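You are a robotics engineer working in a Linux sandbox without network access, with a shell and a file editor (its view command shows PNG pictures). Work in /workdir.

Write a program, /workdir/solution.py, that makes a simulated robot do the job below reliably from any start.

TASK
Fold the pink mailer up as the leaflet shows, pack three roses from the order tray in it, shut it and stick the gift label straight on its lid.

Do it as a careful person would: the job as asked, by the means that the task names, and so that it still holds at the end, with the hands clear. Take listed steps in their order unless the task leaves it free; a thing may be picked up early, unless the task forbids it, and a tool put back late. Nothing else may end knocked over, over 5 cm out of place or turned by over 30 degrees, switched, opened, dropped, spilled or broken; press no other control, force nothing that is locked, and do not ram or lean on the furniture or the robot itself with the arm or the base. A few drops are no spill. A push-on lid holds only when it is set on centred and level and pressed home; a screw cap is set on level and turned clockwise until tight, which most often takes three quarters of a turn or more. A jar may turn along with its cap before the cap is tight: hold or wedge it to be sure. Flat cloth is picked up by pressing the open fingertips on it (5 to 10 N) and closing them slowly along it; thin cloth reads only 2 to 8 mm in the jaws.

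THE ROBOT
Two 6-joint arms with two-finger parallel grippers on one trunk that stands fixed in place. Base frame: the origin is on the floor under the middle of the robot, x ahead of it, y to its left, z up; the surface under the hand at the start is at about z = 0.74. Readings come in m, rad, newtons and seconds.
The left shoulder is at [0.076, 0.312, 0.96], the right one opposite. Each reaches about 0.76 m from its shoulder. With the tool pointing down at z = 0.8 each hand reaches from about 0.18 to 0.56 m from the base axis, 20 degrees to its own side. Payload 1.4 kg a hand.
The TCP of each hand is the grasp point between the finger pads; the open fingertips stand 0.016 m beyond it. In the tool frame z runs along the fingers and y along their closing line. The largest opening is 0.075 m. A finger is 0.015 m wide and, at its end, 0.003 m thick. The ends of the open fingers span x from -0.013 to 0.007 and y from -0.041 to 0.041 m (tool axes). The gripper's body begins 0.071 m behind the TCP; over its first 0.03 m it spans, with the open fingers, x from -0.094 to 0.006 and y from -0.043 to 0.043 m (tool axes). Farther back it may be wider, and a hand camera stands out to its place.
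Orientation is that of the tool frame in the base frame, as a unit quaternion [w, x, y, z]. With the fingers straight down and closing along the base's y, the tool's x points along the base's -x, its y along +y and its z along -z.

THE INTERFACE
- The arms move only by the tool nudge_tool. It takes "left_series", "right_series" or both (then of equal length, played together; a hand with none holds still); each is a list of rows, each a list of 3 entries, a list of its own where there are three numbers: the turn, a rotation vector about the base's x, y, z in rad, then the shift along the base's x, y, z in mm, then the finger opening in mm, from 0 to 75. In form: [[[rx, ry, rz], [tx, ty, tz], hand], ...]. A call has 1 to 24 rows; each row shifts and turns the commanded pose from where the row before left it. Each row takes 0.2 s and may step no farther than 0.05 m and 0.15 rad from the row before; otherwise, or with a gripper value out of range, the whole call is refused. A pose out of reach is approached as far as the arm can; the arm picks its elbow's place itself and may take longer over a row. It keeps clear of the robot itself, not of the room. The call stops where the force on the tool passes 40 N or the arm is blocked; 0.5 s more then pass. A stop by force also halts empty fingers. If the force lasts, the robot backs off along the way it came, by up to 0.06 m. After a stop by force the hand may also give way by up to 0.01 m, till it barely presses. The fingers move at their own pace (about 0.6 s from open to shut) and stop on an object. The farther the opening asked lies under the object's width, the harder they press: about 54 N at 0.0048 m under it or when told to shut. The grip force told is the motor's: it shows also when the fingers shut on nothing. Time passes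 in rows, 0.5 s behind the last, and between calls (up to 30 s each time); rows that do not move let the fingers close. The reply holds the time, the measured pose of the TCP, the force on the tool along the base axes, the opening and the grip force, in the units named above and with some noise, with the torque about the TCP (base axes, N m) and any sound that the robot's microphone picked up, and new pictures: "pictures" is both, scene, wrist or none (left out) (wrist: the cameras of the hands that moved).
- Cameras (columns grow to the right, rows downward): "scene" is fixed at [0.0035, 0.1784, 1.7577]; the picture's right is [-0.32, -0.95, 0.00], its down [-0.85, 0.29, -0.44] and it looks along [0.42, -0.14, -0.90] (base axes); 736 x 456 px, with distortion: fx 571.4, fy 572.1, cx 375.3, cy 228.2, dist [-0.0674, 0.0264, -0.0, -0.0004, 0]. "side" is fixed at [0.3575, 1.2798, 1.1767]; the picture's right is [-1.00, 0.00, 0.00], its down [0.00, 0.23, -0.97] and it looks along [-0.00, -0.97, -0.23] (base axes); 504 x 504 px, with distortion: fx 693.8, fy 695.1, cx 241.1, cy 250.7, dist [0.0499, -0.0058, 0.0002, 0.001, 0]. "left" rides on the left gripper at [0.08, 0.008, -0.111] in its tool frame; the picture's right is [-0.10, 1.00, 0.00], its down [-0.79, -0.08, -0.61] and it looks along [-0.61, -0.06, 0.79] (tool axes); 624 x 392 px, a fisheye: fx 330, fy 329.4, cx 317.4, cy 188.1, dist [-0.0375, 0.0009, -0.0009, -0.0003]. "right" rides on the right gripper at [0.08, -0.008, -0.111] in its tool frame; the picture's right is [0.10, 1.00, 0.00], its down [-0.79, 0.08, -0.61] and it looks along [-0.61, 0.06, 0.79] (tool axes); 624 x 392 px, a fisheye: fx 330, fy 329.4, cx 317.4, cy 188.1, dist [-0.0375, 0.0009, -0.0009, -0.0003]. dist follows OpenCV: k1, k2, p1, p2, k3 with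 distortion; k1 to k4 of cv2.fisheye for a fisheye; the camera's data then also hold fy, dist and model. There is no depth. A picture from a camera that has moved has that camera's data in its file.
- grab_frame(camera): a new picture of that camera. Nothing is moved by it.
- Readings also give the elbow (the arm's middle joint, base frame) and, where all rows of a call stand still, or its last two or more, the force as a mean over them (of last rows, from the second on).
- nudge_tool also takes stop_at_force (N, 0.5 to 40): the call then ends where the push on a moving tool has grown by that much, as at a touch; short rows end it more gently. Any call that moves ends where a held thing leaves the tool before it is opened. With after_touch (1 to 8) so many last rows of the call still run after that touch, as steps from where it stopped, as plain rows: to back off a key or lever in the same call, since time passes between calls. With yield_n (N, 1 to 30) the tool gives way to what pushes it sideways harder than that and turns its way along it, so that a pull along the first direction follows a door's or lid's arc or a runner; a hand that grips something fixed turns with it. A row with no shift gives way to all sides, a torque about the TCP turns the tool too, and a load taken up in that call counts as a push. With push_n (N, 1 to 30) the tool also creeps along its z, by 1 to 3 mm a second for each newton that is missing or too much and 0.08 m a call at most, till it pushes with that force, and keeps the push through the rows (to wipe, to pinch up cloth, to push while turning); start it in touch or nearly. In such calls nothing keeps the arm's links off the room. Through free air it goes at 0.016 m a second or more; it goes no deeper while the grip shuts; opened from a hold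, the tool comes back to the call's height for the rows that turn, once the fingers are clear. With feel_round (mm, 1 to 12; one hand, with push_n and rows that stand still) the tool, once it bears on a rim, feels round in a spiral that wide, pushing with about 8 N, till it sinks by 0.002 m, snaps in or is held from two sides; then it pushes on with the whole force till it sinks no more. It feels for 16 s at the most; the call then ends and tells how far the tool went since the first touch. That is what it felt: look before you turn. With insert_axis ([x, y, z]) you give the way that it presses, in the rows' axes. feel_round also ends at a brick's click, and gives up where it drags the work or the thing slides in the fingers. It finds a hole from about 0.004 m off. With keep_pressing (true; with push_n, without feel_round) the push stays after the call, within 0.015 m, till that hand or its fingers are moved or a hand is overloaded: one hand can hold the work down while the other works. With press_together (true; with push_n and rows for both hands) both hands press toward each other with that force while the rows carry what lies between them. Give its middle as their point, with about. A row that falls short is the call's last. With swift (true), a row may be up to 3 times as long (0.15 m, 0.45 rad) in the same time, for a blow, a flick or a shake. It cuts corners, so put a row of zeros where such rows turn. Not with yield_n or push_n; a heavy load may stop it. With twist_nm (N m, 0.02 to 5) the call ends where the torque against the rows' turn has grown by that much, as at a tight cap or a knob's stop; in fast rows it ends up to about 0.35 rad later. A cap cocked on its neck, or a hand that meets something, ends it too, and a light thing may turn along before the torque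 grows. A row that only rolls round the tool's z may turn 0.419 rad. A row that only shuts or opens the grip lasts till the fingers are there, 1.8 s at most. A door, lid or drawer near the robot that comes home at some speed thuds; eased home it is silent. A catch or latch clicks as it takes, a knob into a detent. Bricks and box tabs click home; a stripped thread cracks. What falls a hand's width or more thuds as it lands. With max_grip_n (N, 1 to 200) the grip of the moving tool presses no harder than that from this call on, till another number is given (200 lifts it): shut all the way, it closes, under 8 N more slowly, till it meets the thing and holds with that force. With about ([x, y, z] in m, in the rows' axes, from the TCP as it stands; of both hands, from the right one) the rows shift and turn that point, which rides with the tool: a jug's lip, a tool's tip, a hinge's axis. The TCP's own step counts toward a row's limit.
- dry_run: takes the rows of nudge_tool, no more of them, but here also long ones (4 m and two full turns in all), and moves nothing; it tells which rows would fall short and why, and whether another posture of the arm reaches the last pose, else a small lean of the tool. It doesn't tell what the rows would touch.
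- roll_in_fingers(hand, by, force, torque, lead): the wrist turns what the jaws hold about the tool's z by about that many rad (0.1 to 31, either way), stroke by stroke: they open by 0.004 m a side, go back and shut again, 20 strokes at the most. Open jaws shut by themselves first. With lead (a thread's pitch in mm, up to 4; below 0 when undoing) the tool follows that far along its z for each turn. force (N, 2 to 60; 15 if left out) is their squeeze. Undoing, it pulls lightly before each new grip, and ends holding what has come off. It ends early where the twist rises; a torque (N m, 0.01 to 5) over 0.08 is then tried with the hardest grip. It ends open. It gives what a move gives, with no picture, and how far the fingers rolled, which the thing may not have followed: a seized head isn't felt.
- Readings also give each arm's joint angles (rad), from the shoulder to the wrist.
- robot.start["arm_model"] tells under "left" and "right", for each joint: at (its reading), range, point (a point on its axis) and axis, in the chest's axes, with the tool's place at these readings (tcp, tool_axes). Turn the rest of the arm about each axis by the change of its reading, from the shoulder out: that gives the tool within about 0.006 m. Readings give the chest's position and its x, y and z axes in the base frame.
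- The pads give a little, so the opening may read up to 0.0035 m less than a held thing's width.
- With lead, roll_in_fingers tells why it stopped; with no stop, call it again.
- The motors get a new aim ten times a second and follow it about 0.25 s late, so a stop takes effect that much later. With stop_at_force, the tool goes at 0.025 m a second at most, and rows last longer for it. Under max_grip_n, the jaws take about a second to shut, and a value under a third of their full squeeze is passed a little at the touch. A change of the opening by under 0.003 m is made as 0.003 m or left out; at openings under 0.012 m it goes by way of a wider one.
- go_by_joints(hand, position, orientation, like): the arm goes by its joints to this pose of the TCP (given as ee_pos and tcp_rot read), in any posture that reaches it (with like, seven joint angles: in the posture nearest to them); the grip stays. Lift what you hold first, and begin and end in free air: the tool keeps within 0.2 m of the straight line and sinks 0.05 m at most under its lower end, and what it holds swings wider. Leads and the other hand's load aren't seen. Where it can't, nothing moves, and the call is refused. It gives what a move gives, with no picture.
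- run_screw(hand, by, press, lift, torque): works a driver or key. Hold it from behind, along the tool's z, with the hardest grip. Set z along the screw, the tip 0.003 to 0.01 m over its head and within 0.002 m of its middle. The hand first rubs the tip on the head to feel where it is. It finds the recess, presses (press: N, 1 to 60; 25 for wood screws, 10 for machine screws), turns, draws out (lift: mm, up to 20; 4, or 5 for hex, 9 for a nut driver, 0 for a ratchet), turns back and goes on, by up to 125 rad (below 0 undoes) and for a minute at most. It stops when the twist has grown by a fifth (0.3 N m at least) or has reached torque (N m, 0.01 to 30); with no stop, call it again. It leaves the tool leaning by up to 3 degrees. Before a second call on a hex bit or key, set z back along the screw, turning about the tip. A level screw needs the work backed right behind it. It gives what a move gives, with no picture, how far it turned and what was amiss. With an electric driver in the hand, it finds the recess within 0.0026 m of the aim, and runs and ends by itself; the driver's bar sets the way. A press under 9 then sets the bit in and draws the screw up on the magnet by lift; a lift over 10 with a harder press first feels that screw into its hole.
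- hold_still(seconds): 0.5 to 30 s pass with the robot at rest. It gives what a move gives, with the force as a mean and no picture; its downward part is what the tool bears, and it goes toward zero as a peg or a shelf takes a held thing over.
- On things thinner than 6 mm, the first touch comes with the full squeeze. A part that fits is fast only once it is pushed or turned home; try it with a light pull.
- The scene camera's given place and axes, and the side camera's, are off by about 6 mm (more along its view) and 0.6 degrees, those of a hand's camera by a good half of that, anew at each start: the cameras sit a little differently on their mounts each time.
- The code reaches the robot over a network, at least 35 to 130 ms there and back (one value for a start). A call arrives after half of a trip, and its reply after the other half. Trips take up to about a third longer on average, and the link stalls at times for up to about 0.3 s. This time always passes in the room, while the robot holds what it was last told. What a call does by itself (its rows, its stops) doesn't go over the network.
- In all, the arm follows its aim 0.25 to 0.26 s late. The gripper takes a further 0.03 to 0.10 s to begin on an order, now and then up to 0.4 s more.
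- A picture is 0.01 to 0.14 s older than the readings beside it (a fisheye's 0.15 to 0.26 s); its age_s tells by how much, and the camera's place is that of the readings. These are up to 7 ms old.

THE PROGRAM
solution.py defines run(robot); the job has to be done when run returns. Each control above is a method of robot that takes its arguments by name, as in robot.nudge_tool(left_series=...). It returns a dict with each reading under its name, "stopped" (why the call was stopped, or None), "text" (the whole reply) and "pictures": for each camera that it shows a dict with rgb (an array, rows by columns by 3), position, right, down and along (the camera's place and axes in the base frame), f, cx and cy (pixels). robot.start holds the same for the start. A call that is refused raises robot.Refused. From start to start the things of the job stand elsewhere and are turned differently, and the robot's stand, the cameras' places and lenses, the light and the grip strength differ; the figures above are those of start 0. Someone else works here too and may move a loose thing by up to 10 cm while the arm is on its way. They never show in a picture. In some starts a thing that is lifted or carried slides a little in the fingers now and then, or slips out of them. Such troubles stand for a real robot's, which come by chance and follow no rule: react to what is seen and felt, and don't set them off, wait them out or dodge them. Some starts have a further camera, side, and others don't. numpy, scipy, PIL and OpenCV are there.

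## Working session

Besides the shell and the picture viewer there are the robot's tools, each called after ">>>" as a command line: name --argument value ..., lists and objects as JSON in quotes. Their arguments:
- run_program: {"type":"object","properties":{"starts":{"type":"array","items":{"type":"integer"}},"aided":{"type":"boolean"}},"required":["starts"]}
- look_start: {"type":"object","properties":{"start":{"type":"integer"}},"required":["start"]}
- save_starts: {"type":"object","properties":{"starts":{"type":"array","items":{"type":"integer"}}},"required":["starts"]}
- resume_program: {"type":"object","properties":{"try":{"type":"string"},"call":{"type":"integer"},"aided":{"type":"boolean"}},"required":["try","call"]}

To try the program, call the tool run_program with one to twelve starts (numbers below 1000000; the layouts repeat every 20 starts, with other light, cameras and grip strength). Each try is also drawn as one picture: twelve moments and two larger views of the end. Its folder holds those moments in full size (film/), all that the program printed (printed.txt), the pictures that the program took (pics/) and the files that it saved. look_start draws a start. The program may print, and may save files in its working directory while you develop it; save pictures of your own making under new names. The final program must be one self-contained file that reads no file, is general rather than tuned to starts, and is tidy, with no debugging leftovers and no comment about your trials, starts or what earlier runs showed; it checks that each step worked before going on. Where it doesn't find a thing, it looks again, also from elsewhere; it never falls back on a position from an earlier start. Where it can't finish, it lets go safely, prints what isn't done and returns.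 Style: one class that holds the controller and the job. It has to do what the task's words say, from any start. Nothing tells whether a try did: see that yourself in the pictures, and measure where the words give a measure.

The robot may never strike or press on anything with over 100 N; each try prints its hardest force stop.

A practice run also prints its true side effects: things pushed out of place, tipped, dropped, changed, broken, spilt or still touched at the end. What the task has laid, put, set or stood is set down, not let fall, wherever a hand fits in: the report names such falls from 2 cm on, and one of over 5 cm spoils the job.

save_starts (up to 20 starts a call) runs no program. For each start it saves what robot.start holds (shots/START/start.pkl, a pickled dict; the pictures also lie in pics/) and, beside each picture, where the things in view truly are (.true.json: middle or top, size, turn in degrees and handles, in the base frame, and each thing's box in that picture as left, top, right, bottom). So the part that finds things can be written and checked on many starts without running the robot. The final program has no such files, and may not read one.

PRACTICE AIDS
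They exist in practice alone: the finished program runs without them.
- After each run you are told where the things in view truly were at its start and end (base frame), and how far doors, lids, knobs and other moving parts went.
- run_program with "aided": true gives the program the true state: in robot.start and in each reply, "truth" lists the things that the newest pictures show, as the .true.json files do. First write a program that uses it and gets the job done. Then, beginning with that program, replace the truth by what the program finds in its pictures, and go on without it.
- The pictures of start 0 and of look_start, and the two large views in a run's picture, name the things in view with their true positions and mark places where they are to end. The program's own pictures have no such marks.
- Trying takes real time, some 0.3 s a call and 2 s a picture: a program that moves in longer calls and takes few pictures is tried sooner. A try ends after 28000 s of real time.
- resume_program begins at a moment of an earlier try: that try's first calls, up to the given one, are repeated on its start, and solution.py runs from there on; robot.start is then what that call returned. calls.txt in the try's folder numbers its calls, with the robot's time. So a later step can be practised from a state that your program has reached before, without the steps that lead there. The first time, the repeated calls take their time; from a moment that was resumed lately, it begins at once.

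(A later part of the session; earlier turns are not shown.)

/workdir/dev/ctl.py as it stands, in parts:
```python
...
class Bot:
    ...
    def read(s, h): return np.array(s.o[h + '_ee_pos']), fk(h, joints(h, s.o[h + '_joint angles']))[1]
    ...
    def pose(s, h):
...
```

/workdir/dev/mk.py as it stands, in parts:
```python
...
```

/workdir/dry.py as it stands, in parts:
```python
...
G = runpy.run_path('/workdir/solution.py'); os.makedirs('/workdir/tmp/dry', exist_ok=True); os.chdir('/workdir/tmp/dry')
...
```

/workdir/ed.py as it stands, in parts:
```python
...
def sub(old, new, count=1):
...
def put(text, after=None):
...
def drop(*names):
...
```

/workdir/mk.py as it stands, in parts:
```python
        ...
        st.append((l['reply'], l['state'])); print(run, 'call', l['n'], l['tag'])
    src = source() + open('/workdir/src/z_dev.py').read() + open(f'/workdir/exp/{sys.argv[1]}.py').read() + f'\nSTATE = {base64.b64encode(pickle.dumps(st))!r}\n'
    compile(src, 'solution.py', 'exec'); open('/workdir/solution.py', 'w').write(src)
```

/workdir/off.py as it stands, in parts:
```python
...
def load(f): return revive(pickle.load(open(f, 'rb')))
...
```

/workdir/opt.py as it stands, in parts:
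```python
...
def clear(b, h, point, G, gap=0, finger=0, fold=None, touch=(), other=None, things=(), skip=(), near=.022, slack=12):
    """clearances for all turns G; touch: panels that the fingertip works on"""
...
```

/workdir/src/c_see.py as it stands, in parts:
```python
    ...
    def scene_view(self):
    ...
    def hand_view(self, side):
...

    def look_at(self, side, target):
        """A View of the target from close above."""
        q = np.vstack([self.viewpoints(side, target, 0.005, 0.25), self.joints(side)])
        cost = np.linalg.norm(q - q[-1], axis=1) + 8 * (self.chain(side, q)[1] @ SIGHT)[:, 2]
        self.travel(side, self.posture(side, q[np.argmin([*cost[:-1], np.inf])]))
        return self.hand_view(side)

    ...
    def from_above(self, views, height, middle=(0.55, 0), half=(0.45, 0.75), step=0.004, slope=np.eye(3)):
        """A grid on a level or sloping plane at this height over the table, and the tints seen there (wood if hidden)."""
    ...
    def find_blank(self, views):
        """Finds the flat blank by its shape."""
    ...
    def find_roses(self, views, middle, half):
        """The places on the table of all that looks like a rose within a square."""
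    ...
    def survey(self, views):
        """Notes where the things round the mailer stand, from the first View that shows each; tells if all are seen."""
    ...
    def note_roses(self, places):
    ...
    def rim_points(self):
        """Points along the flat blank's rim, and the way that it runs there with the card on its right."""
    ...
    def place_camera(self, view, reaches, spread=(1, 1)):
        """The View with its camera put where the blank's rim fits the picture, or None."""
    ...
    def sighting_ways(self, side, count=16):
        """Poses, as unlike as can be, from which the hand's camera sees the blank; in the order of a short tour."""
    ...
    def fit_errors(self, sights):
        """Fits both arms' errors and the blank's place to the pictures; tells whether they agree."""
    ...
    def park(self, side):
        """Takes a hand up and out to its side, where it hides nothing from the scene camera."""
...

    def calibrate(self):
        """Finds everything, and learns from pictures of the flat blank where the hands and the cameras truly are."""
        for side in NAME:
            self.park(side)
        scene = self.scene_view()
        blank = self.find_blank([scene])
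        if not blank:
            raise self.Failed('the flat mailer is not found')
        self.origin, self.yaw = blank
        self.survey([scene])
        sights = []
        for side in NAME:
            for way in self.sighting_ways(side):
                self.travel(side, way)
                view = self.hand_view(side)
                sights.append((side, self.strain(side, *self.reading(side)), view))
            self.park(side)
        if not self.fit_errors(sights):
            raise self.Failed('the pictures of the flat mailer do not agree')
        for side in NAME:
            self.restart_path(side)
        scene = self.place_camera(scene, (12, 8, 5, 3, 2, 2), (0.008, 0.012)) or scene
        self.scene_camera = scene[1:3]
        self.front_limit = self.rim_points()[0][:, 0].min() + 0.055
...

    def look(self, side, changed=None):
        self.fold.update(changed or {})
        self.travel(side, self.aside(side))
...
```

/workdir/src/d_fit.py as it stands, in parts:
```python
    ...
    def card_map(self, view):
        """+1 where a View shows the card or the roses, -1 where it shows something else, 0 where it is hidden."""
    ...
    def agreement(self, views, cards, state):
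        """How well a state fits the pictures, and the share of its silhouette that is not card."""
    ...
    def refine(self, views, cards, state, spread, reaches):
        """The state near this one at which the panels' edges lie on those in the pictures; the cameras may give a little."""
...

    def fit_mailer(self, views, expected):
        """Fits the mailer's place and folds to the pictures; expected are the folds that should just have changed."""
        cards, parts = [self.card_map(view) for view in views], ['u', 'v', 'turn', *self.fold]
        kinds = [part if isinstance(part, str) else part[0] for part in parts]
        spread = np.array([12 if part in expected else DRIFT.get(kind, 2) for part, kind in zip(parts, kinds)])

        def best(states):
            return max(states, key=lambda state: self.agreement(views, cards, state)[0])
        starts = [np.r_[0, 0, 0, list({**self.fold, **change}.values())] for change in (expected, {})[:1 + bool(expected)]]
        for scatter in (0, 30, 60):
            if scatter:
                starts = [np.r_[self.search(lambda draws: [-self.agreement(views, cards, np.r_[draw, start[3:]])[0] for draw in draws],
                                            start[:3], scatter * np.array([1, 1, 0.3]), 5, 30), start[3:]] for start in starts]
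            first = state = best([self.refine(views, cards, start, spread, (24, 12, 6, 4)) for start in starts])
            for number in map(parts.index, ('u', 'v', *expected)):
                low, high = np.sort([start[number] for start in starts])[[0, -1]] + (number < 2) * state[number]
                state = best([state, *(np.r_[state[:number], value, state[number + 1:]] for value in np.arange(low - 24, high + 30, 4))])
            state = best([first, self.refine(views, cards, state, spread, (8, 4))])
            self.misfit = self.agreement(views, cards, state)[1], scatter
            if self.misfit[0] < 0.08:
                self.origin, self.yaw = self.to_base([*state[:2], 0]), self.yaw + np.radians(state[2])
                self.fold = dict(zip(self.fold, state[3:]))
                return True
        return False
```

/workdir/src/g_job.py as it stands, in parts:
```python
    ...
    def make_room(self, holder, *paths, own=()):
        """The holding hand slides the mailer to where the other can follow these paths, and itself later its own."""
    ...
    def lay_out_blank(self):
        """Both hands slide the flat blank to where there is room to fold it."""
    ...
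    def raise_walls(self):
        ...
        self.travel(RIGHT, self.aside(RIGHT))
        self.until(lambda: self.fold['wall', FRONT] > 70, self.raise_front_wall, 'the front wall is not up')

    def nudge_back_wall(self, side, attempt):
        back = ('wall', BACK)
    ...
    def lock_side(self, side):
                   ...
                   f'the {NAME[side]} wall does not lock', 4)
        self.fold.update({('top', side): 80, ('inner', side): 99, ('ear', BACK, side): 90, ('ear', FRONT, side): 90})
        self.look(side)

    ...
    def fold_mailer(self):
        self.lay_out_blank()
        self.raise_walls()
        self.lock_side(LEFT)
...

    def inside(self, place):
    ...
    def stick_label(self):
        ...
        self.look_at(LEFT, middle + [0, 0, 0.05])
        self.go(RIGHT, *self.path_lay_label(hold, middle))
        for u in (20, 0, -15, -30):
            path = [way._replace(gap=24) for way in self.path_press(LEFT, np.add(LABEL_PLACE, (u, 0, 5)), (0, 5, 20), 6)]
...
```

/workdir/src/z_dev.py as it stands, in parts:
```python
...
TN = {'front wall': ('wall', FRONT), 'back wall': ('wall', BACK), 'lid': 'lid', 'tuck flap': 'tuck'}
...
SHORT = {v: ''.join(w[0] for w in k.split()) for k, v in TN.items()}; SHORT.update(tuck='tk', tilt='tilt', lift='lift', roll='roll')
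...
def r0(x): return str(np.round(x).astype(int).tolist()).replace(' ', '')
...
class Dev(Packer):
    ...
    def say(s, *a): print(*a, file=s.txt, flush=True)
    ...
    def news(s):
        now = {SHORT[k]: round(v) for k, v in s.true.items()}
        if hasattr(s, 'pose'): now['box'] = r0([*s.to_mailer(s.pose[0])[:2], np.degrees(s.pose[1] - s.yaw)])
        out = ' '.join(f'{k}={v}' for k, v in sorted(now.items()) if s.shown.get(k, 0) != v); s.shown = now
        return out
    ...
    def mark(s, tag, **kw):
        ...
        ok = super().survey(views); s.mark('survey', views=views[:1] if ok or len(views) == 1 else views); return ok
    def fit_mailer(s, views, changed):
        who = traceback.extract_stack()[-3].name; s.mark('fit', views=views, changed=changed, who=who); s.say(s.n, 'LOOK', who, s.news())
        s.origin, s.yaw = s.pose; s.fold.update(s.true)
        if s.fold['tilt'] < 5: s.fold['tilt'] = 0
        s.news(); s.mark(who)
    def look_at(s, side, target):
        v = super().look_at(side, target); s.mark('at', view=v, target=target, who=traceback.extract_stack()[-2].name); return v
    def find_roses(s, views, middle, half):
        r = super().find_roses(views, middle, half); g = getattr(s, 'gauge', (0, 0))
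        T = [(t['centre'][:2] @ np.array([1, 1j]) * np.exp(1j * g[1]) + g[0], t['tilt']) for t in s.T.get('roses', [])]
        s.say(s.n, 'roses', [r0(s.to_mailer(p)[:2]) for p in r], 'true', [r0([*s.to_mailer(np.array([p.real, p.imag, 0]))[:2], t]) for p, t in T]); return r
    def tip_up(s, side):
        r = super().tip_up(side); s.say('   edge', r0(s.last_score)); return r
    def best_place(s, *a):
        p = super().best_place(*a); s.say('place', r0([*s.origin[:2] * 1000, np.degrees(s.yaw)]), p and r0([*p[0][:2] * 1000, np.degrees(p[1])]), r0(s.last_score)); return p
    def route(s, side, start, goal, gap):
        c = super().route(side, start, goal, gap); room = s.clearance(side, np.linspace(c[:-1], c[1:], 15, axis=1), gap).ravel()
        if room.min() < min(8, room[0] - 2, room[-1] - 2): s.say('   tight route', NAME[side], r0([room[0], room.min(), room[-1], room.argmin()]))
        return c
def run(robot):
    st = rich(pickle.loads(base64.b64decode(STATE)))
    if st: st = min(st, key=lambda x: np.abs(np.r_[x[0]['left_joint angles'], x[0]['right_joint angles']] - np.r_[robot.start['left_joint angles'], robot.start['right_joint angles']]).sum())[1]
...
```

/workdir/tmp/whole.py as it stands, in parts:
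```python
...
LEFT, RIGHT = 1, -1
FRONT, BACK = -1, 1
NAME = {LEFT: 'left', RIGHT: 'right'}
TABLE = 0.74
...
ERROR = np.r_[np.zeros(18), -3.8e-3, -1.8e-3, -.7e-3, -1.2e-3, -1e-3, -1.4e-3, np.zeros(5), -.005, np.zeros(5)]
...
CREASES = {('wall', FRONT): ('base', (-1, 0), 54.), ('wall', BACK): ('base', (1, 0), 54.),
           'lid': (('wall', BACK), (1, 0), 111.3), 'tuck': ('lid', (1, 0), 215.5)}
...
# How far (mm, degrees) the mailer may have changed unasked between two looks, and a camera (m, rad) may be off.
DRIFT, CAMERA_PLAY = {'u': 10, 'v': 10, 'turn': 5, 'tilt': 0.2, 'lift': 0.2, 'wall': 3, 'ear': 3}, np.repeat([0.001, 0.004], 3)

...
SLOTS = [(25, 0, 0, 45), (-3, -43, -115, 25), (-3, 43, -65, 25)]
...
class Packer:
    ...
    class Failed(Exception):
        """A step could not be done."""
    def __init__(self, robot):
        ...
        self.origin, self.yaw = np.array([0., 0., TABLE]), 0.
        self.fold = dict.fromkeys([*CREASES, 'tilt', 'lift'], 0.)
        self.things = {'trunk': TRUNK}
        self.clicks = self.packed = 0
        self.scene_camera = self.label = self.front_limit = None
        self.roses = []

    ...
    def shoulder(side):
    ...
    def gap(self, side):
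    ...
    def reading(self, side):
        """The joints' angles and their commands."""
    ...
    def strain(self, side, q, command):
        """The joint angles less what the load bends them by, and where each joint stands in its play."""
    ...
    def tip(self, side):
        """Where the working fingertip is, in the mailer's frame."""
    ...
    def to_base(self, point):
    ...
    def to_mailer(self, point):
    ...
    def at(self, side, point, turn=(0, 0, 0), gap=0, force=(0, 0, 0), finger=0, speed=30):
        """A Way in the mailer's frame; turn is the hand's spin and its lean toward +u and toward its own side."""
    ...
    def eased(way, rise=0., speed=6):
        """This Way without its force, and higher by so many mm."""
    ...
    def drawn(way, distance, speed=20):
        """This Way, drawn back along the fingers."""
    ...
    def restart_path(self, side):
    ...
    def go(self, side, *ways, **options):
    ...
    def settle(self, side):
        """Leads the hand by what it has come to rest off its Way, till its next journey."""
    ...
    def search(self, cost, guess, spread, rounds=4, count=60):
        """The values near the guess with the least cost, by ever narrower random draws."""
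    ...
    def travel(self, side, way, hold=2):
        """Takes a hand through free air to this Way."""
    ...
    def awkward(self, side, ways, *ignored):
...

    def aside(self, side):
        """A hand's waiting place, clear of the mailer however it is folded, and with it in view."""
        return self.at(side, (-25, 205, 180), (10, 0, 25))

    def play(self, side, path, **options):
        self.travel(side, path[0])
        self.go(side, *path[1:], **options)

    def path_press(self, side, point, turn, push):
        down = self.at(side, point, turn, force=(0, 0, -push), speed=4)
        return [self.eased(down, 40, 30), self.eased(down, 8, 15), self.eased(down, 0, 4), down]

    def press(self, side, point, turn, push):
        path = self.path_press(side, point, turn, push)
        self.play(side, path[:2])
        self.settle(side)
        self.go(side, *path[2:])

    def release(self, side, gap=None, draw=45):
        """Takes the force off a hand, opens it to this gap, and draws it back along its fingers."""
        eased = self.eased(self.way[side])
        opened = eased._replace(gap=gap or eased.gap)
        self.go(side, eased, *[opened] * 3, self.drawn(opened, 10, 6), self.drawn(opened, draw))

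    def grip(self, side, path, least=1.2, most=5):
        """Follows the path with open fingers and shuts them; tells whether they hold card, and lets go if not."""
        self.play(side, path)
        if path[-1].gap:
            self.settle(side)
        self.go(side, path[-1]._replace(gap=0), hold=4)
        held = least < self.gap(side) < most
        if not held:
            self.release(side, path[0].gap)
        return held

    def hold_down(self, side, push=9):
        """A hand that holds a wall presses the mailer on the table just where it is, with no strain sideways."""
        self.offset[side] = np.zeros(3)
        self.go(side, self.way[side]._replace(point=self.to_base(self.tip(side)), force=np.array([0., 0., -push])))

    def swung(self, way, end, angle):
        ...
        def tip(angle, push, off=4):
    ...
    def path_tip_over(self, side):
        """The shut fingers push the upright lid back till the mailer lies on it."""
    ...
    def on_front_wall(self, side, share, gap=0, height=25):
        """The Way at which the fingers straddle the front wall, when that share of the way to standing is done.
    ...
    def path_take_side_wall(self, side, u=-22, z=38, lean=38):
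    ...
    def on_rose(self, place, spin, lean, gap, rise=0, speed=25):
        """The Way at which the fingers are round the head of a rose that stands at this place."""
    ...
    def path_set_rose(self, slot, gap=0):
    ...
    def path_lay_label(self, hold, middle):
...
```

View /workdir/tmp/a.png

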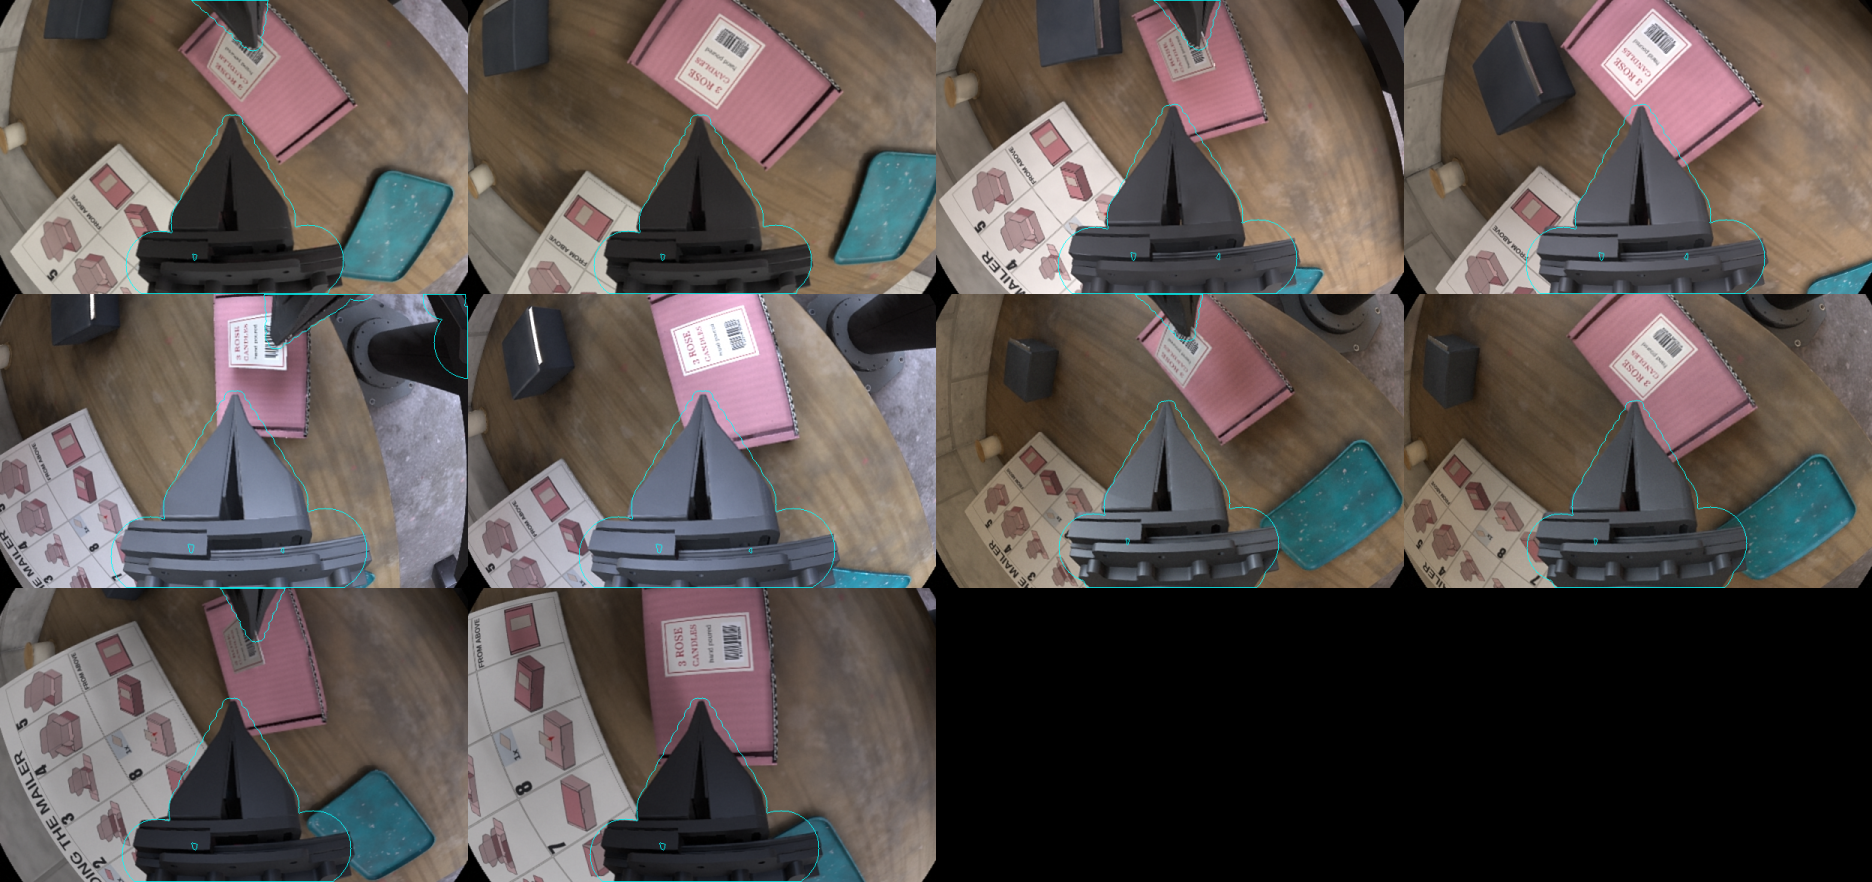

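```bash
cd /workdir && cat > tmp/e.py <<'EOF'
from ed import *
put('''
    def fit_mailer(self, views, expected):
        """Fits the mailer's place and folds to the pictures; expected are the folds that should just have changed."""
        cards, parts = [self.card_map(view) for view in views], ['u', 'v', 'turn', *self.fold]
        spread = np.array([12 if part in expected else self.drift.get(part, 2.5) for part in parts])

        def best(states):
            return max(states, key=lambda state: self.agreement(views, cards, state)[0])
        starts = [np.r_[0, 0, 0, list({**self.fold, **change}.values())] for change in (expected, {})[:1 + bool(expected)]]
        for scatter in (0, 30, 60):
            if scatter:
                starts = [np.r_[self.search(lambda draws: [-self.agreement(views, cards, np.r_[draw, start[3:]])[0] for draw in draws],
                                            start[:3], scatter * np.array([1, 1, 0.3]), 5, 30), start[3:]] for start in starts]
            state = best([self.refine(views, cards, start, spread, (24, 12, 6)) for start in starts])
            for part in expected:
                number, (low, high) = parts.index(part), sorted((expected[part], self.fold[part]))
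                state = best([state, *(np.r_[state[:number], value, state[number + 1:]] for value in np.arange(low - 20, high + 30, 4))])
            state = self.refine(views, cards, state, spread, (8, 4))
            self.misfit = self.agreement(views, cards, state)[1], scatter
            if self.misfit[0] < 0.08:
                self.origin, self.yaw = self.to_base([*state[:2], 0]), self.yaw + np.radians(state[2])
                self.fold = dict(zip(self.fold, state[3:]))
                return True
        return False

    def look(self, side, expected=None):
        """Takes a hand aside and sees how the mailer lies and is folded; failing that, looks again from elsewhere."""
        before, self.fold = self.fold, {**self.fold, **(expected or {})}
        self.travel(side, self.aside(side))
        loose = {part: angle for part, angle in self.fold.items() if part not in self.drift}
        self.fold = before
        views = [self.hand_view(side), self.hand_view(-side), self.scene_view()]
        if not self.fit_mailer(views, expected or {}):
            views[2] = self.look_at(side, self.to_base((0, 0, 130)))
            self.park(side)
            if not self.fit_mailer([*views, self.scene_view()], {**loose, **(expected or {})}):
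                raise self.Failed('the mailer is not seen as it should be')

    def fix(self, angles):
        """Notes folds that cannot change any more."""
        self.fold.update(angles)
        self.drift.update(dict.fromkeys(angles, 0.01))
''')
s=open('src/c_see.py').read(); a=s.index('\n    def look(self'); tail=s[a:]; open('src/c_see.py','w').write(s[:a]); open('src/d_fit.py','a').write(tail)
sub("DRIFT, CAMERA_PLAY = {'u': 10, 'v': 10, 'turn': 5, 'tilt': 0.2, 'lift': 0.2, 'wall': 3, 'ear': 3},", "DRIFT, CAMERA_PLAY = {'u': 10, 'v': 10, 'turn': 5, 'tilt': 0.01, 'lift': 0.01},")
sub("self.fold = dict.fromkeys([*CREASES, 'tilt', 'lift'], 0.)", "self.fold, self.drift = dict.fromkeys([*CREASES, 'tilt', 'lift'], 0.), dict(DRIFT)")
sub("""        self.clicks = self.packed = 0
        self.scene_camera = self.label = self.front_limit = None
        self.roses = []""", """        self.scene_camera = self.label = self.front_limit = None
        self.roses, self.packed, self.taken_from, self.clicks = [], [], {}, 0""")
put('''
    def aside(self, side):
        """A hand's waiting place, clear of the mailer however it is folded, and with it in view."""
        return min((self.at(side, (-25 - nearer, 205, 180 - nearer / 4), (10, 0, 25)) for nearer in range(0, 81, 20)),
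                   key=lambda way: self.awkward(side, [way]))

    def tip_over(self, _):
        self.play(LEFT, self.path_tip_over(LEFT))
        self.origin = self.to_base((25, 0, 0))
        self.look(LEFT, {'tilt': 78, 'lift': 20, ('wall', BACK): 85, **{('ear', BACK, side): -20 for side in NAME}})

    def raise_front_wall(self, _):
        self.until(lambda: self.fold['tilt'] > 55, self.tip_over, 'the mailer does not stay on its lid')
        if self.grip(RIGHT, [self.on_front_wall(RIGHT, 0, 60, height=height) for height in (80, 25)]):
            path = [self.on_front_wall(RIGHT, share) for share in np.linspace(0.1, 1, 10)]
            self.go(RIGHT, *path, path[-1]._replace(force=3 * path[-1].force))
            self.hold_down(RIGHT)
            self.fold.update({'tilt': 0, 'lift': 0, ('wall', FRONT): 87})
        self.look(LEFT, {('wall', BACK): 92, **{('ear', BACK, side): -18 for side in NAME},
                         **{part: self.fold[part] for part in ('tilt', ('wall', FRONT))}})

    def sight_blank(self, _):
        """Learns from pictures of the flat blank where the hands and the cameras truly are, if it stays in its place."""
        blank = (self.find_blank(self.overview())
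                 or self.find_blank([self.look_at(side, np.array([0.38, 0.1 * side, TABLE + 0.12])) for side in NAME]))
        if not blank:
            return
        self.origin, self.yaw = blank
        self.survey(self.overview())
        sights = []
        for side in NAME:
            self.park(-side)
            for way in self.sighting_ways(side):
                self.travel(side, way)
                view = self.hand_view(side)
                sights.append((side, self.strain(side, *self.reading(side)), view))
        scene, = self.overview()
        scene = self.fit_errors(sights) and self.place_camera(scene, (12, 8, 5, 3, 2, 2), (0.008, 0.012))
        if scene and self.survey([scene, *map(self.placed, sights)]):
            self.scene_camera, self.front_limit = scene[1:3], self.rim_points()[0][:, 0].min() + 0.055
        else:
            self.error = {side: ERROR.copy() for side in NAME}
        for side in NAME:
            self.restart_path(side)
''', 'park')
put('''
    def overview(self):
        for side in NAME:
            self.park(side)
        return [self.scene_view()]
''', 'park')
drop('calibrate')
sub("""        self.lay_out_blank()
""", """        self.until(lambda: self.scene_camera, self.sight_blank, 'the flat mailer, the tray or the label is not found')
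        self.lay_out_blank()
""")
sub("""'the front wall is not up')
""", """'the front wall is not up')
        self.fix({'tilt': 0, 'lift': 0})
""")
sub("self.fold.update({('top', side): 80, ('inner', side): 99, ('ear', BACK, side): 90, ('ear', FRONT, side): 90})",
    "self.fix({('outer', side): 90, ('top', side): 80, ('inner', side): 99, ('ear', BACK, side): 90, ('ear', FRONT, side): 90})")
put('''
    def take_rose(self, lean, attempt):
        """Lifts the farthest rose, lower down at each attempt as it may be lying; tells whether it is in the fingers."""
        self.roses = []
        self.until(lambda: self.roses, self.seek_roses, 'no rose is found')
        number = np.argmax(np.linalg.norm(self.roses - self.shoulder(LEFT), axis=1))
        place, rise = self.roses[number], max(2 - 5 * attempt, -8)
        down = min((self.on_rose(place, spin, lean, 64, rise, 12) for spin in sorted(range(-150, 151, 10), key=abs)),
                   key=lambda way: self.awkward(LEFT, [way, self.eased(way, 80)], 'tray', f'rose {number}'))
        self.travel(LEFT, self.eased(self.drawn(down, 45), 25))
        if self.from_above([self.hand_view(LEFT)], 0.035, place, (0.012, 0.012), 0.002)[1]['red'].mean() < 0.5:
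            return False
        self.go(LEFT, down, hold=2)
        self.settle(LEFT)
        self.go(LEFT, down._replace(gap=0), hold=8, max_grip_n=10)
        held = 30 < self.gap(LEFT) < 60
        self.taken_from[LEFT] = down
        self.go(LEFT, self.eased(down._replace(gap=0 if held else 64), 80, 15))
        return held and self.gap(LEFT) > 25

    def pack_rose(self, attempt):
        """Sets a rose in the first free place in the mailer, and counts those that are in it."""
        slot = max(SLOTS, key=lambda slot: min([36, *(np.linalg.norm(place[:2] - slot[:2]) for place in self.packed)]))
        if self.take_rose(slot[3], attempt):
            self.load[LEFT] = 38
            self.play(LEFT, self.path_set_rose(slot))
            self.load[LEFT] = 0
            way_out = self.path_set_rose(slot, self.gap(LEFT) + 7)[::-1]
            self.go(LEFT, *way_out[:1] * 3, *way_out)
        self.taken_from = {}
        view = self.look_at(LEFT, self.to_base((0, 0, 50)))
        self.look(LEFT)
        self.packed = [self.to_mailer(place) for place in self.find_roses([view], self.origin, 0.11) if self.inside(place)]

    def pack_roses(self):
        self.make_room(LEFT, self.path_take_side_wall(RIGHT), own=map(self.path_set_rose, SLOTS))
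        self.release(LEFT, 28, 70)
        self.look(LEFT)
        for number in range(len(SLOTS)):
            self.until(lambda: len(self.packed) > number, self.pack_rose, 'a rose is not in the mailer', 5)
        self.note_roses([])
        self.go(LEFT, self.way[LEFT], max_grip_n=200)
''')
open('src/g_job.py','a').write('''
    def let_go(self, side):
        """A hand puts back what it carries, lets go of the mailer and leaves."""
        if side in self.taken_from and self.gap(side) > 0.15:
            down = self.taken_from[side]._replace(gap=self.opening[side])
            self.play(side, [self.eased(down, 40), down])
        if np.linalg.norm(self.tip(side)) < 220 or side in self.taken_from:
            self.release(side, min(self.gap(side) + 20, 75), 60)
        self.park(side)

    def work(self):
        steps = {'fold the mailer': self.fold_mailer, 'pack the roses': self.pack_roses, 'shut the lid': self.shut_mailer,
                 'stick the label on': self.stick_label}
        try:
            for name in list(steps):
                steps[name]()
                del steps[name]
        except (self.Failed, self.robot.Refused) as trouble:
            print(f'Not done: {", ".join(steps)}. Reason: {trouble}.')
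        for side in sorted(NAME, key=lambda side: -self.way[side].force[2]):
            try:
                self.let_go(side)
            except (self.Failed, self.robot.Refused) as trouble:
                print(f'Not done: take the {NAME[side]} hand clear. Reason: {trouble}.')
''')
s=open('src/z_dev.py').read()
a=s.index('    def fit_mailer'); b=s.index('    def look_at')
s=s[:a]+'''    def fit_mailer(s, views, changed):
        who = traceback.extract_stack()[-3].name; s.mark('fit', views=views, changed=changed, who=who, own=True); t = s.news()
        ok = super().fit_mailer(views, changed); s.news()
        fresh = {TN[x['name'][12:]] for x in s.last_truth if x['name'][12:] in TN}
        e = [f'{SHORT[k]}={s.fold[k]:.0f}' for k in s.fold if k in changed or k in s.true and abs(s.fold[k] - s.true[k]) > 5]
        if hasattr(s, 'pose'): e.append(s.shown['box'])
        s.say(s.n, 'LOOK', who, t, '=>', 'ok' if ok else 'BAD', f'{s.misfit[0]:.2f}/{s.misfit[1]}', *e); s.mark(who); return ok
    def let_go(s, side):
        s.mark('let_go'); return super().let_go(side)
    def until(s, done, step, failure, tries=3):
        super().until(done, step, failure, tries)
        if 'flat mailer' in failure: s.mark('calibrate')
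    def fold_mailer(s): s.stage(super().fold_mailer)
    def pack_roses(s): s.stage(super().pack_roses)
    def shut_mailer(s): s.stage(super().shut_mailer)
    def stick_label(s): s.stage(super().stick_label)
    def stage(s, f):
        try: f()
        except Exception as e: s.say('EXC', repr(e), [f'{f.name}:{f.lineno}' for f in traceback.extract_tb(e.__traceback__) if f.name not in ('until', '<lambda>')][1:]); raise
        s.mark(f.__name__); s.say('=====', f.__name__, s.n, s.reply['t'])
'''+s[b:]
s=s.replace("        if hasattr(s, 'pose'): now['box']", """        L = s.T.get('gift label'); g = getattr(s, 'gauge', (0, 0))
        if L and s.true.get('lid', 0) > 80: p = L['centre'][:2] @ np.array([1, 1j]) * np.exp(1j * g[1]) + g[0]; now['label'] = r0([*s.to_mailer(np.array([p.real, p.imag, L['centre'][2]])), L['yaw'] + 90 + np.degrees(g[1] - s.pose[1]), L['tilt']])
        if hasattr(s, 'pose'): now['box']""")
open('src/z_dev.py','w').write(s)
sub("""        self.go(RIGHT, *self.path_lay_label(hold, middle))
""", """        for way in self.path_lay_label(hold, middle)[1:]:
            self.go(RIGHT, way)
            self.mark('at', view=self.hand_view(LEFT), who='stick_label')
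""")
EOF
PYTHONPATH=. python3 tmp/e.py; cat > exp/y2.py <<'EOF'
class Exp(Dev):
    def exp(s):
        s.watch = 1; s.work()
EOF
python3 mk.py y2; cat dry.py
```

```text
"""dry.py [START]: runs solution.py on a kinematic stand-in (start pictures only)"""
import sys, os, pickle, json, glob, runpy, numpy as np
n = int(sys.argv[1]) if len(sys.argv) > 1 else 12
G = runpy.run_path('/workdir/solution.py'); os.makedirs('/workdir/tmp/dry', exist_ok=True); os.chdir('/workdir/tmp/dry')
class Kin:
    class Refused(Exception): pass
    def __init__(s):
        s.start = pickle.load(open(f'/workdir/shots/{n}/start.pkl', 'rb'))
        j = json.load(open(glob.glob(f'/workdir/shots/{n}/pics/*scene.true.json')[0])); s.start['truth'] = j['things'] if isinstance(j, dict) else j
        s.p = G['Packer'](s); s.now = dict(s.start); s.cmd = dict(s.p.command)
    def grab_frame(s, camera): return dict(pictures=s.now['pictures'], text='', truth=s.now['truth'])
    def hold_still(s, seconds): return dict(s.now)
    def nudge_tool(s, **kw):
        for h, name in G['NAME'].items():
            for r, t, g in kw.get(name + '_series', []):
                assert np.linalg.norm(r) <= .15 and np.linalg.norm(t) <= 50 and 0 <= g <= 75
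                s.cmd[h] = s.cmd[h][0] + np.array(t) / 1000, s.p.matrix(r) @ s.cmd[h][1]
                q = s.p.solve(h, *s.cmd[h]); s.now[name + '_finger_gap'] = max(g, 2.5) / 1000; s.now[name + '_ee_pos'] = s.cmd[h][0]; s.now['t'] += .2
                s.now[name + '_joint angles'] = [-h * q[0], q[1], 0, q[2], q[3], h * q[4] + np.pi / 2, h * q[5]]
        s.now['text'] = 't: '; s.now['t'] += .6; return dict(s.now)
D = G['Dev']; D.fit_errors = lambda s, x: setattr(s, 'last_score', 0) or True; D.fit_mailer = lambda *a, **k: True
_s = D.survey; D.survey = lambda s, v: _s(s, v[:1]) or 1
_g = G['Packer'].grip; G['Packer'].grip = lambda s, *a, **k: _g(s, *a[:2], 0, 99)
_r = G['Packer'].lock_side_wall; G['Packer'].lock_side_wall = lambda s, *a: (_r(s, *a), setattr(s, 'clicks', 2))
G['Packer'].pack_rose = (lambda f: lambda s, slot: (f(s, slot), setattr(s, 'packed', G['SLOTS'].index(slot) + 1)))(G['Packer'].pack_rose); G['Packer'].take_rose = (lambda f: lambda s, l: f(s, l) or 1)(G['Packer'].take_rose)
G['Packer'].look_at = (lambda f: lambda s, *a: (f(s, *a), s.scene_view()._replace(hidden=np.zeros((456, 736), bool)))[1])(G['Packer'].look_at)
G['run'](Kin()); print(open('log.txt').read()[-int(os.environ.get('T', 1500)):])
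```

```bash
cd /workdir && cat > tmp/e.py <<'EOF'
from ed import *
put('''
    def tour(self, side):
        """Yields a hand's Views of the flat blank, each with its joints' readings."""
        self.park(-side)
        for way in self.sighting_ways(side):
            self.travel(side, way)
            view = self.hand_view(side)
            yield side, self.strain(side, *self.reading(side)), view

    def calibrate(self, _):
        """Finds everything, and learns from the flat blank, if it stays put, where the hands and cameras truly are."""
        self.error = {side: ERROR.copy() for side in NAME}
        views = self.overview()
        first = self.find_blank(views)
        blank = first or self.find_blank([self.look_at(side, np.array([0.38, 0.1 * side, TABLE + 0.12])) for side in NAME])
        if not blank:
            return
        self.origin, self.yaw = blank
        self.survey(views)
        sights, views = [*self.tour(LEFT), *self.tour(RIGHT)], self.overview()
        last = self.find_blank(views)
        if first and last and np.linalg.norm(first[0] - last[0]) > 0.007 or not self.fit_errors(sights):
            return
        for side in NAME:
            self.restart_path(side)
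        scene = self.place_camera(views[0], (12, 8, 5, 3, 2, 2), (0.008, 0.012)) or views[0]
        if self.survey([scene, *map(self.placed, sights)]):
            self.scene_camera, self.front_limit = scene[1:3], self.rim_points()[0][:, 0].min() + 0.055
''', 'overview')
drop('sight_blank'); sub('self.sight_blank', 'self.calibrate')
s=open('dry.py').read()
s=s.replace("D.fit_mailer = lambda *a, **k: True", "D.fit_mailer = lambda s, v, e: s.fold.update(e) or True")
s=s.replace("(lambda f: lambda s, slot: (f(s, slot), setattr(s, 'packed', G['SLOTS'].index(slot) + 1)))", "(lambda f: lambda s, a: (n := len(s.packed), f(s, a), setattr(s, 'packed', [np.array(x[:3]) for x in G['SLOTS'][:n + 1]])))").replace("lambda s, l: f(s, l) or 1", "lambda s, *l: f(s, *l) or 1")
open('dry.py','w').write(s)
EOF
PYTHONPATH=. python3 tmp/e.py; python3 mk.py y2; T=700 python3 dry.py 12
```

```text
 [-16,-20,92] d=[1,-2,-1] F=[0,1,0] g=2.5 
578 stick_label r [-23,-19,79] d=[-2,-1,-1] F=[0,1,0] g=2.5 
581 stick_label r [-26,-19,68] d=[-2,-1,-1] F=[0,1,0] g=2.5 
585 play l [11,-7,33] d=[-11,11,-30] F=[0,1,0] g=24.0 
586 stick_label r [-55,-19,72] d=[-2,-1,-4] F=[0,1,0] g=12.0 
589 stick_label l [22,-20,76] d=[0,-2,5] F=[0,1,0] g=24.0 
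590 stick_label l [2,-20,75] d=[0,-2,4] F=[0,1,0] g=24.0 
591 stick_label l [-14,-19,71] d=[-1,-1,0] F=[0,1,0] g=24.0 
592 stick_label l [-27,-20,76] d=[1,-2,5] F=[0,1,0] g=24.0 
593 release l [-23,-1,115] d=[1,2,2] F=[0,1,0] g=24.0 
===== stick_label 597 904.6000000000603
598 release l [10,52,205] d=[0,2,0] F=[0,1,0] g=22.5 
end t 917.4000000000627 cpu 29
```

>>> run_program --starts '[21,23,24,26,28,30,31,34,36,37,38,39]' --aided true

```text
start 21: the program ran to its end; ended at 1272 s after 657 calls; force stops 2, the hardest at 58 N; side effects: none; picture: runs/081_start21/film.png
truly, at the start (base frame, m): pink mailer middle [0.3, 0.02, 0.741], turned -75.0 degrees; rose middle [0.296, 0.306, 0.769], turned 100.0 degrees; pink mailer inside top [0.304, 0.021, 0.743], turned -75.0 degrees; rose middle [0.37, 0.325, 0.769], turned 30.0 degrees; rose middle [0.376, 0.401, 0.769], turned -40.0 degrees; gift label middle [0.436, -0.343, 0.815], turned -60.0 degrees; pink mailer front wall middle [0.22, -0.001, 0.741], turned to -0.0 degrees (shut 90.0, open 0.0); pink mailer right front ear middle [0.249, -0.106, 0.741], turned to -0.0 degrees (shut 90.0, open 0.0); pink mailer right outer wall middle [0.33, -0.093, 0.741], turned to 0.0 degrees (shut 90.0, open 0.0); pink mailer right wall top middle [0.338, -0.124, 0.741], turned to -0.0 degrees (shut 90.0, open 0.0); pink mailer back wall middle [0.38, 0.041, 0.741], turned to -0.0 degrees (shut 90.0, open 0.0); pink mailer right back ear middle [0.406, -0.065, 0.741], turned to 0.0 degrees (shut 90.0, open 0.0); pink mailer left front ear middle [0.194, 0.104, 0.741], turned to -0.0 degrees (shut 90.0, open 0.0); pink mailer right inner wall middle [0.346, -0.155, 0.741], turned to -0.0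 degrees (shut 90.0, open 0.0); pink mailer left outer wall middle [0.27, 0.133, 0.741], turned to 0.0 degrees (shut 90.0, open 0.0); pink mailer left inner wall middle [0.254, 0.194, 0.741], turned to -0.0 degrees (shut 90.0, open 0.0)
truly, at the end (base frame, m): pink mailer middle [0.391, -0.04, 0.741], turned -106.0 degrees; rose middle [0.415, -0.043, 0.768], turned 0.0 degrees; pink mailer inside top [0.395, -0.041, 0.743], turned -106.0 degrees; rose middle [0.372, -0.085, 0.768], turned -98.0 degrees; rose middle [0.397, 0.001, 0.768], turned 83.0 degrees; gift label middle [0.393, -0.053, 0.799], turned -103.0 degrees; order tray middle [0.353, 0.339, 0.746], turned 140.0 degrees; label feeder middle [0.475, -0.321, 0.777], turned -60.0 degrees; pink mailer right wall top middle [0.368, -0.122, 0.799], turned to 81.6 degrees (shut 90.0, open 0.0); pink mailer right outer wall middle [0.367, -0.126, 0.77], turned to 89.6 degrees (shut 90.0, open 0.0); pink mailer right front ear middle [0.338, -0.114, 0.769], turned to 89.5 degrees (shut 90.0, open 0.0); pink mailer right inner wall middle [0.369, -0.119, 0.772], turned to 97.6 degrees (shut 90.0, open 0.0); pink mailer right back ear middle [0.397, -0.13, 0.768], turned to 89.5 degrees (shut 90.0, open 0.0); pink mailer right lid wing middle [0.371, -0.112, 0.775], turned to 96.4 degrees (shut 90.0, open 0.0)
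truly, parts that move: pink mailer front wall turns from 90 (shut) to 0 (open) degrees: -0 at the start, -0 to 90.1 on the way, 89.4 at the end; pink mailer right front ear turns from 90 (shut) to 0 (open) degrees: -0 at the start, -0 to 167.3 on the way, 89.5 at the end; pink mailer right outer wall turns from 90 (shut) to 0 (open) degrees: 0 at the start, -0.1 to 90.4 on the way, 89.6 at the end; pink mailer right wall top turns from 90 (shut) to 0 (open) degrees: -0 at the start, -0 to 98.3 on the way, 81.6 at the end; pink mailer back wall turns from 90 (shut) to 0 (open) degrees: -0 at the start, -0 to 161.6 on the way, 91 at the end; pink mailer right back ear turns from 90 (shut) to 0 (open) degrees: 0 at the start, -75.5 to 149.8 on the way, 89.5 at the end; pink mailer left front ear turns from 90 (shut) to 0 (open) degrees: -0 at the start, -0.5 to 172 on the way, 90 at the end; pink mailer right inner wall turns from 90 (shut) to 0 (open) degrees: -0 at the start, -0 to 101.7 on the way, 97.6 at the end

start 23: the program ran to its end; ended at 645 s after 301 calls; force stops 0; side effects: none; picture: runs/081_start23/film.png
truly, at the start (base frame, m): pink mailer middle [0.298, -0.082, 0.741], turned -71.0 degrees; rose middle [0.484, 0.173, 0.769], turned 171.0 degrees; pink mailer inside top [0.302, -0.081, 0.743], turned -71.0 degrees; rose middle [0.489, 0.249, 0.769], turned 101.0 degrees; rose middle [0.42, 0.28, 0.769], turned 31.0 degrees; gift label middle [0.41, -0.498, 0.815], turned -81.0 degrees; pink mailer right outer wall middle [0.335, -0.193, 0.741], turned to 0.0 degrees (shut 90.0, open 0.0); pink mailer back wall middle [0.377, -0.056, 0.741], turned to -0.0 degrees (shut 90.0, open 0.0); pink mailer front wall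 middle [0.22, -0.108, 0.741], turned to -0.0 degrees (shut 90.0, open 0.0); pink mailer right back ear middle [0.41, -0.159, 0.741], turned to 0.0 degrees (shut 90.0, open 0.0); pink mailer right wall top middle [0.346, -0.223, 0.741], turned to -0.0 degrees (shut 90.0, open 0.0); pink mailer right front ear middle [0.256, -0.211, 0.741], turned to -0.0 degrees (shut 90.0, open 0.0); pink mailer right inner wall middle [0.355, -0.253, 0.741], turned to -0.0 degrees (shut 90.0, open 0.0); pink mailer left outer wall middle [0.261, 0.029, 0.741], turned to 0.0 degrees (shut 90.0, open 0.0); pink mailer lid middle [0.453, -0.03, 0.741], turned to -0.0 degrees (shut 90.0, open 0.0); pink mailer left back ear middle [0.341, 0.046, 0.741], turned to 0.0 degrees (shut 90.0, open 0.0)
truly, at the end (base frame, m): pink mailer middle [0.376, -0.102, 0.741], turned -90.0 degrees; rose middle [0.484, 0.173, 0.769], turned 171.0 degrees; pink mailer inside top [0.38, -0.102, 0.743], turned -90.0 degrees; rose middle [0.489, 0.249, 0.769], turned 101.0 degrees; rose middle [0.42, 0.28, 0.769], turned 31.0 degrees; gift label middle [0.41, -0.498, 0.815], turned -81.0 degrees; label feeder middle [0.455, -0.491, 0.777], turned -81.0 degrees; pink mailer right inner wall middle [0.374, -0.282, 0.743], turned to -0.0 degrees (shut 90.0, open 0.0); pink mailer right front ear middle [0.304, -0.21, 0.763], turned to 1.3 degrees (shut 90.0, open 0.0); pink mailer right wall top middle [0.374, -0.251, 0.742], turned to 1.1 degrees (shut 90.0, open 0.0); pink mailer right lid wing middle [0.438, -0.2, 0.851], turned to 0.1 degrees (shut 90.0, open 0.0); pink mailer right outer wall middle [0.375, -0.219, 0.742], turned to 0.3 degrees (shut 90.0, open 0.0); pink mailer right back ear middle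 [0.439, -0.21, 0.768], turned to -19.1 degrees (shut 90.0, open 0.0); order tray middle [0.471, 0.238, 0.746], turned -149.0 degrees; pink mailer tuck flap middle [0.444, -0.102, 0.928], turned to 0.3 degrees (shut 90.0, open 0.0); pink mailer front wall middle [0.304, -0.101, 0.763], turned to 50.3 degrees (shut 90.0, open 0.0)
truly, parts that move: pink mailer right outer wall turns from 90 (shut) to 0 (open) degrees: 0 at the start, -0.1 to 4.7 on the way, 0.3 at the end; pink mailer back wall turns from 90 (shut) to 0 (open) degrees: -0 at the start, -0 to 161.6 on the way, 85.5 at the end; pink mailer front wall turns from 90 (shut) to 0 (open) degrees: -0 at the start, -0 to 87.2 on the way, 50.3 at the end; pink mailer right back ear turns from 90 (shut) to 0 (open) degrees: 0 at the start, -75.6 to 0.1 on the way, -19.1 at the end; pink mailer right wall top turns from 90 (shut) to 0 (open) degrees: -0 at the start, -0 to 3.4 on the way, 1.1 at the end; pink mailer right front ear turns from 90 (shut) to 0 (open) degrees: -0 at the start, -0 to 4 on the way, 1.3 at the end; pink mailer right inner wall turns from 90 (shut) to 0 (open) degrees: -0 at the start, -0 to -0 on the way, -0 at the end; pink mailer left outer wall turns from 90 (shut) to 0 (open) degrees: 0 at the start, -0.4 to 90.1 on the way, 73.3 at the end
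Not done: fold the mailer, pack the roses, shut the lid, stick the label on. Reason: the left wall does not lock.

start 24: the program ran to its end; ended at 1280 s after 639 calls; force stops 3, the hardest at 40 N; side effects: none; picture: runs/081_start24/film.png
truly, at the start (base frame, m): pink mailer middle [0.355, -0.01, 0.741], turned -70.0 degrees; rose middle [0.48, 0.238, 0.769], turned 153.0 degrees; pink mailer inside top [0.359, -0.009, 0.743], turned -70.0 degrees; rose middle [0.508, 0.308, 0.769], turned 83.0 degrees; rose middle [0.451, 0.358, 0.769], turned 13.0 degrees; gift label middle [0.436, -0.37, 0.815], turned -67.0 degrees; pink mailer right front ear middle [0.316, -0.14, 0.741], turned to -0.0 degrees (shut 90.0, open 0.0); pink mailer front wall middle [0.278, -0.038, 0.741], turned to -0.0 degrees (shut 90.0, open 0.0); pink mailer right outer wall middle [0.395, -0.12, 0.741], turned to 0.0 degrees (shut 90.0, open 0.0); pink mailer right wall top middle [0.406, -0.15, 0.741], turned to -0.0 degrees (shut 90.0, open 0.0); pink mailer right inner wall middle [0.417, -0.18, 0.741], turned to -0.0 degrees (shut 90.0, open 0.0); order tray middle [0.487, 0.303, 0.746], turned -167.0 degrees; pink mailer left inner wall middle [0.294, 0.159, 0.741], turned to -0.0 degrees (shut 90.0, open 0.0); pink mailer right back ear middle [0.469, -0.085, 0.741], turned to 0.0 degrees (shut 90.0, open 0.0); pink mailer left wall top middle [0.305, 0.13, 0.741], turned to -0.0 degrees (shut 90.0, open 0.0); pink mailer back wall middle [0.433, 0.018, 0.741], turned to -0.0 degrees (shut 90.0, open 0.0)
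truly, at the end (base frame, m): pink mailer middle [0.403, -0.057, 0.741], turned -104.0 degrees; rose middle [0.427, -0.061, 0.768], turned 120.0 degrees; pink mailer inside top [0.407, -0.058, 0.743], turned -104.0 degrees; rose middle [0.387, -0.097, 0.768], turned -108.0 degrees; rose middle [0.48, 0.238, 0.769], turned 153.0 degrees; gift label middle [0.401, -0.071, 0.798], turned -105.0 degrees; label feeder middle [0.478, -0.352, 0.777], turned -67.0 degrees; order tray middle [0.487, 0.303, 0.746], turned -167.0 degrees; pink mailer right wall top middle [0.383, -0.14, 0.799], turned to 80.3 degrees (shut 90.0, open 0.0); pink mailer right outer wall middle [0.382, -0.143, 0.77], turned to 89.6 degrees (shut 90.0, open 0.0); pink mailer right front ear middle [0.353, -0.132, 0.769], turned to 89.5 degrees (shut 90.0, open 0.0); pink mailer right inner wall middle [0.384, -0.136, 0.772], turned to 98.8 degrees (shut 90.0, open 0.0); pink mailer right back ear middle [0.412, -0.147, 0.768], turned to 89.5 degrees (shut 90.0, open 0.0); pink mailer right lid wing middle [0.386, -0.13, 0.775], turned to 96.3 degrees (shut 90.0, open 0.0)
truly, parts that move: pink mailer right front ear turns from 90 (shut) to 0 (open) degrees: -0 at the start, -0 to 167.1 on the way, 89.5 at the end; pink mailer front wall turns from 90 (shut) to 0 (open) degrees: -0 at the start, -1.2 to 89.7 on the way, 89.4 at the end; pink mailer right outer wall turns from 90 (shut) to 0 (open) degrees: 0 at the start, -0.1 to 90.4 on the way, 89.6 at the end; pink mailer right wall top turns from 90 (shut) to 0 (open) degrees: -0 at the start, -0 to 98.3 on the way, 80.3 at the end; pink mailer right inner wall turns from 90 (shut) to 0 (open) degrees: -0 at the start, -0 to 110 on the way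, 98.8 at the end; pink mailer left inner wall turns from 90 (shut) to 0 (open) degrees: -0 at the start, -0.2 to 110.5 on the way, 99 at the end; pink mailer right back ear turns from 90 (shut) to 0 (open) degrees: 0 at the start, -75.9 to 143.2 on the way, 89.5 at the end; pink mailer left wall top turns from 90 (shut) to 0 (open) degrees: -0 at the start, -0.1 to 96.8 on the way, 80.2 at the end

start 26: the program ran to its end; ended at 1392 s after 679 calls; force stops 0; side effects: none; picture: runs/081_start26/film.png
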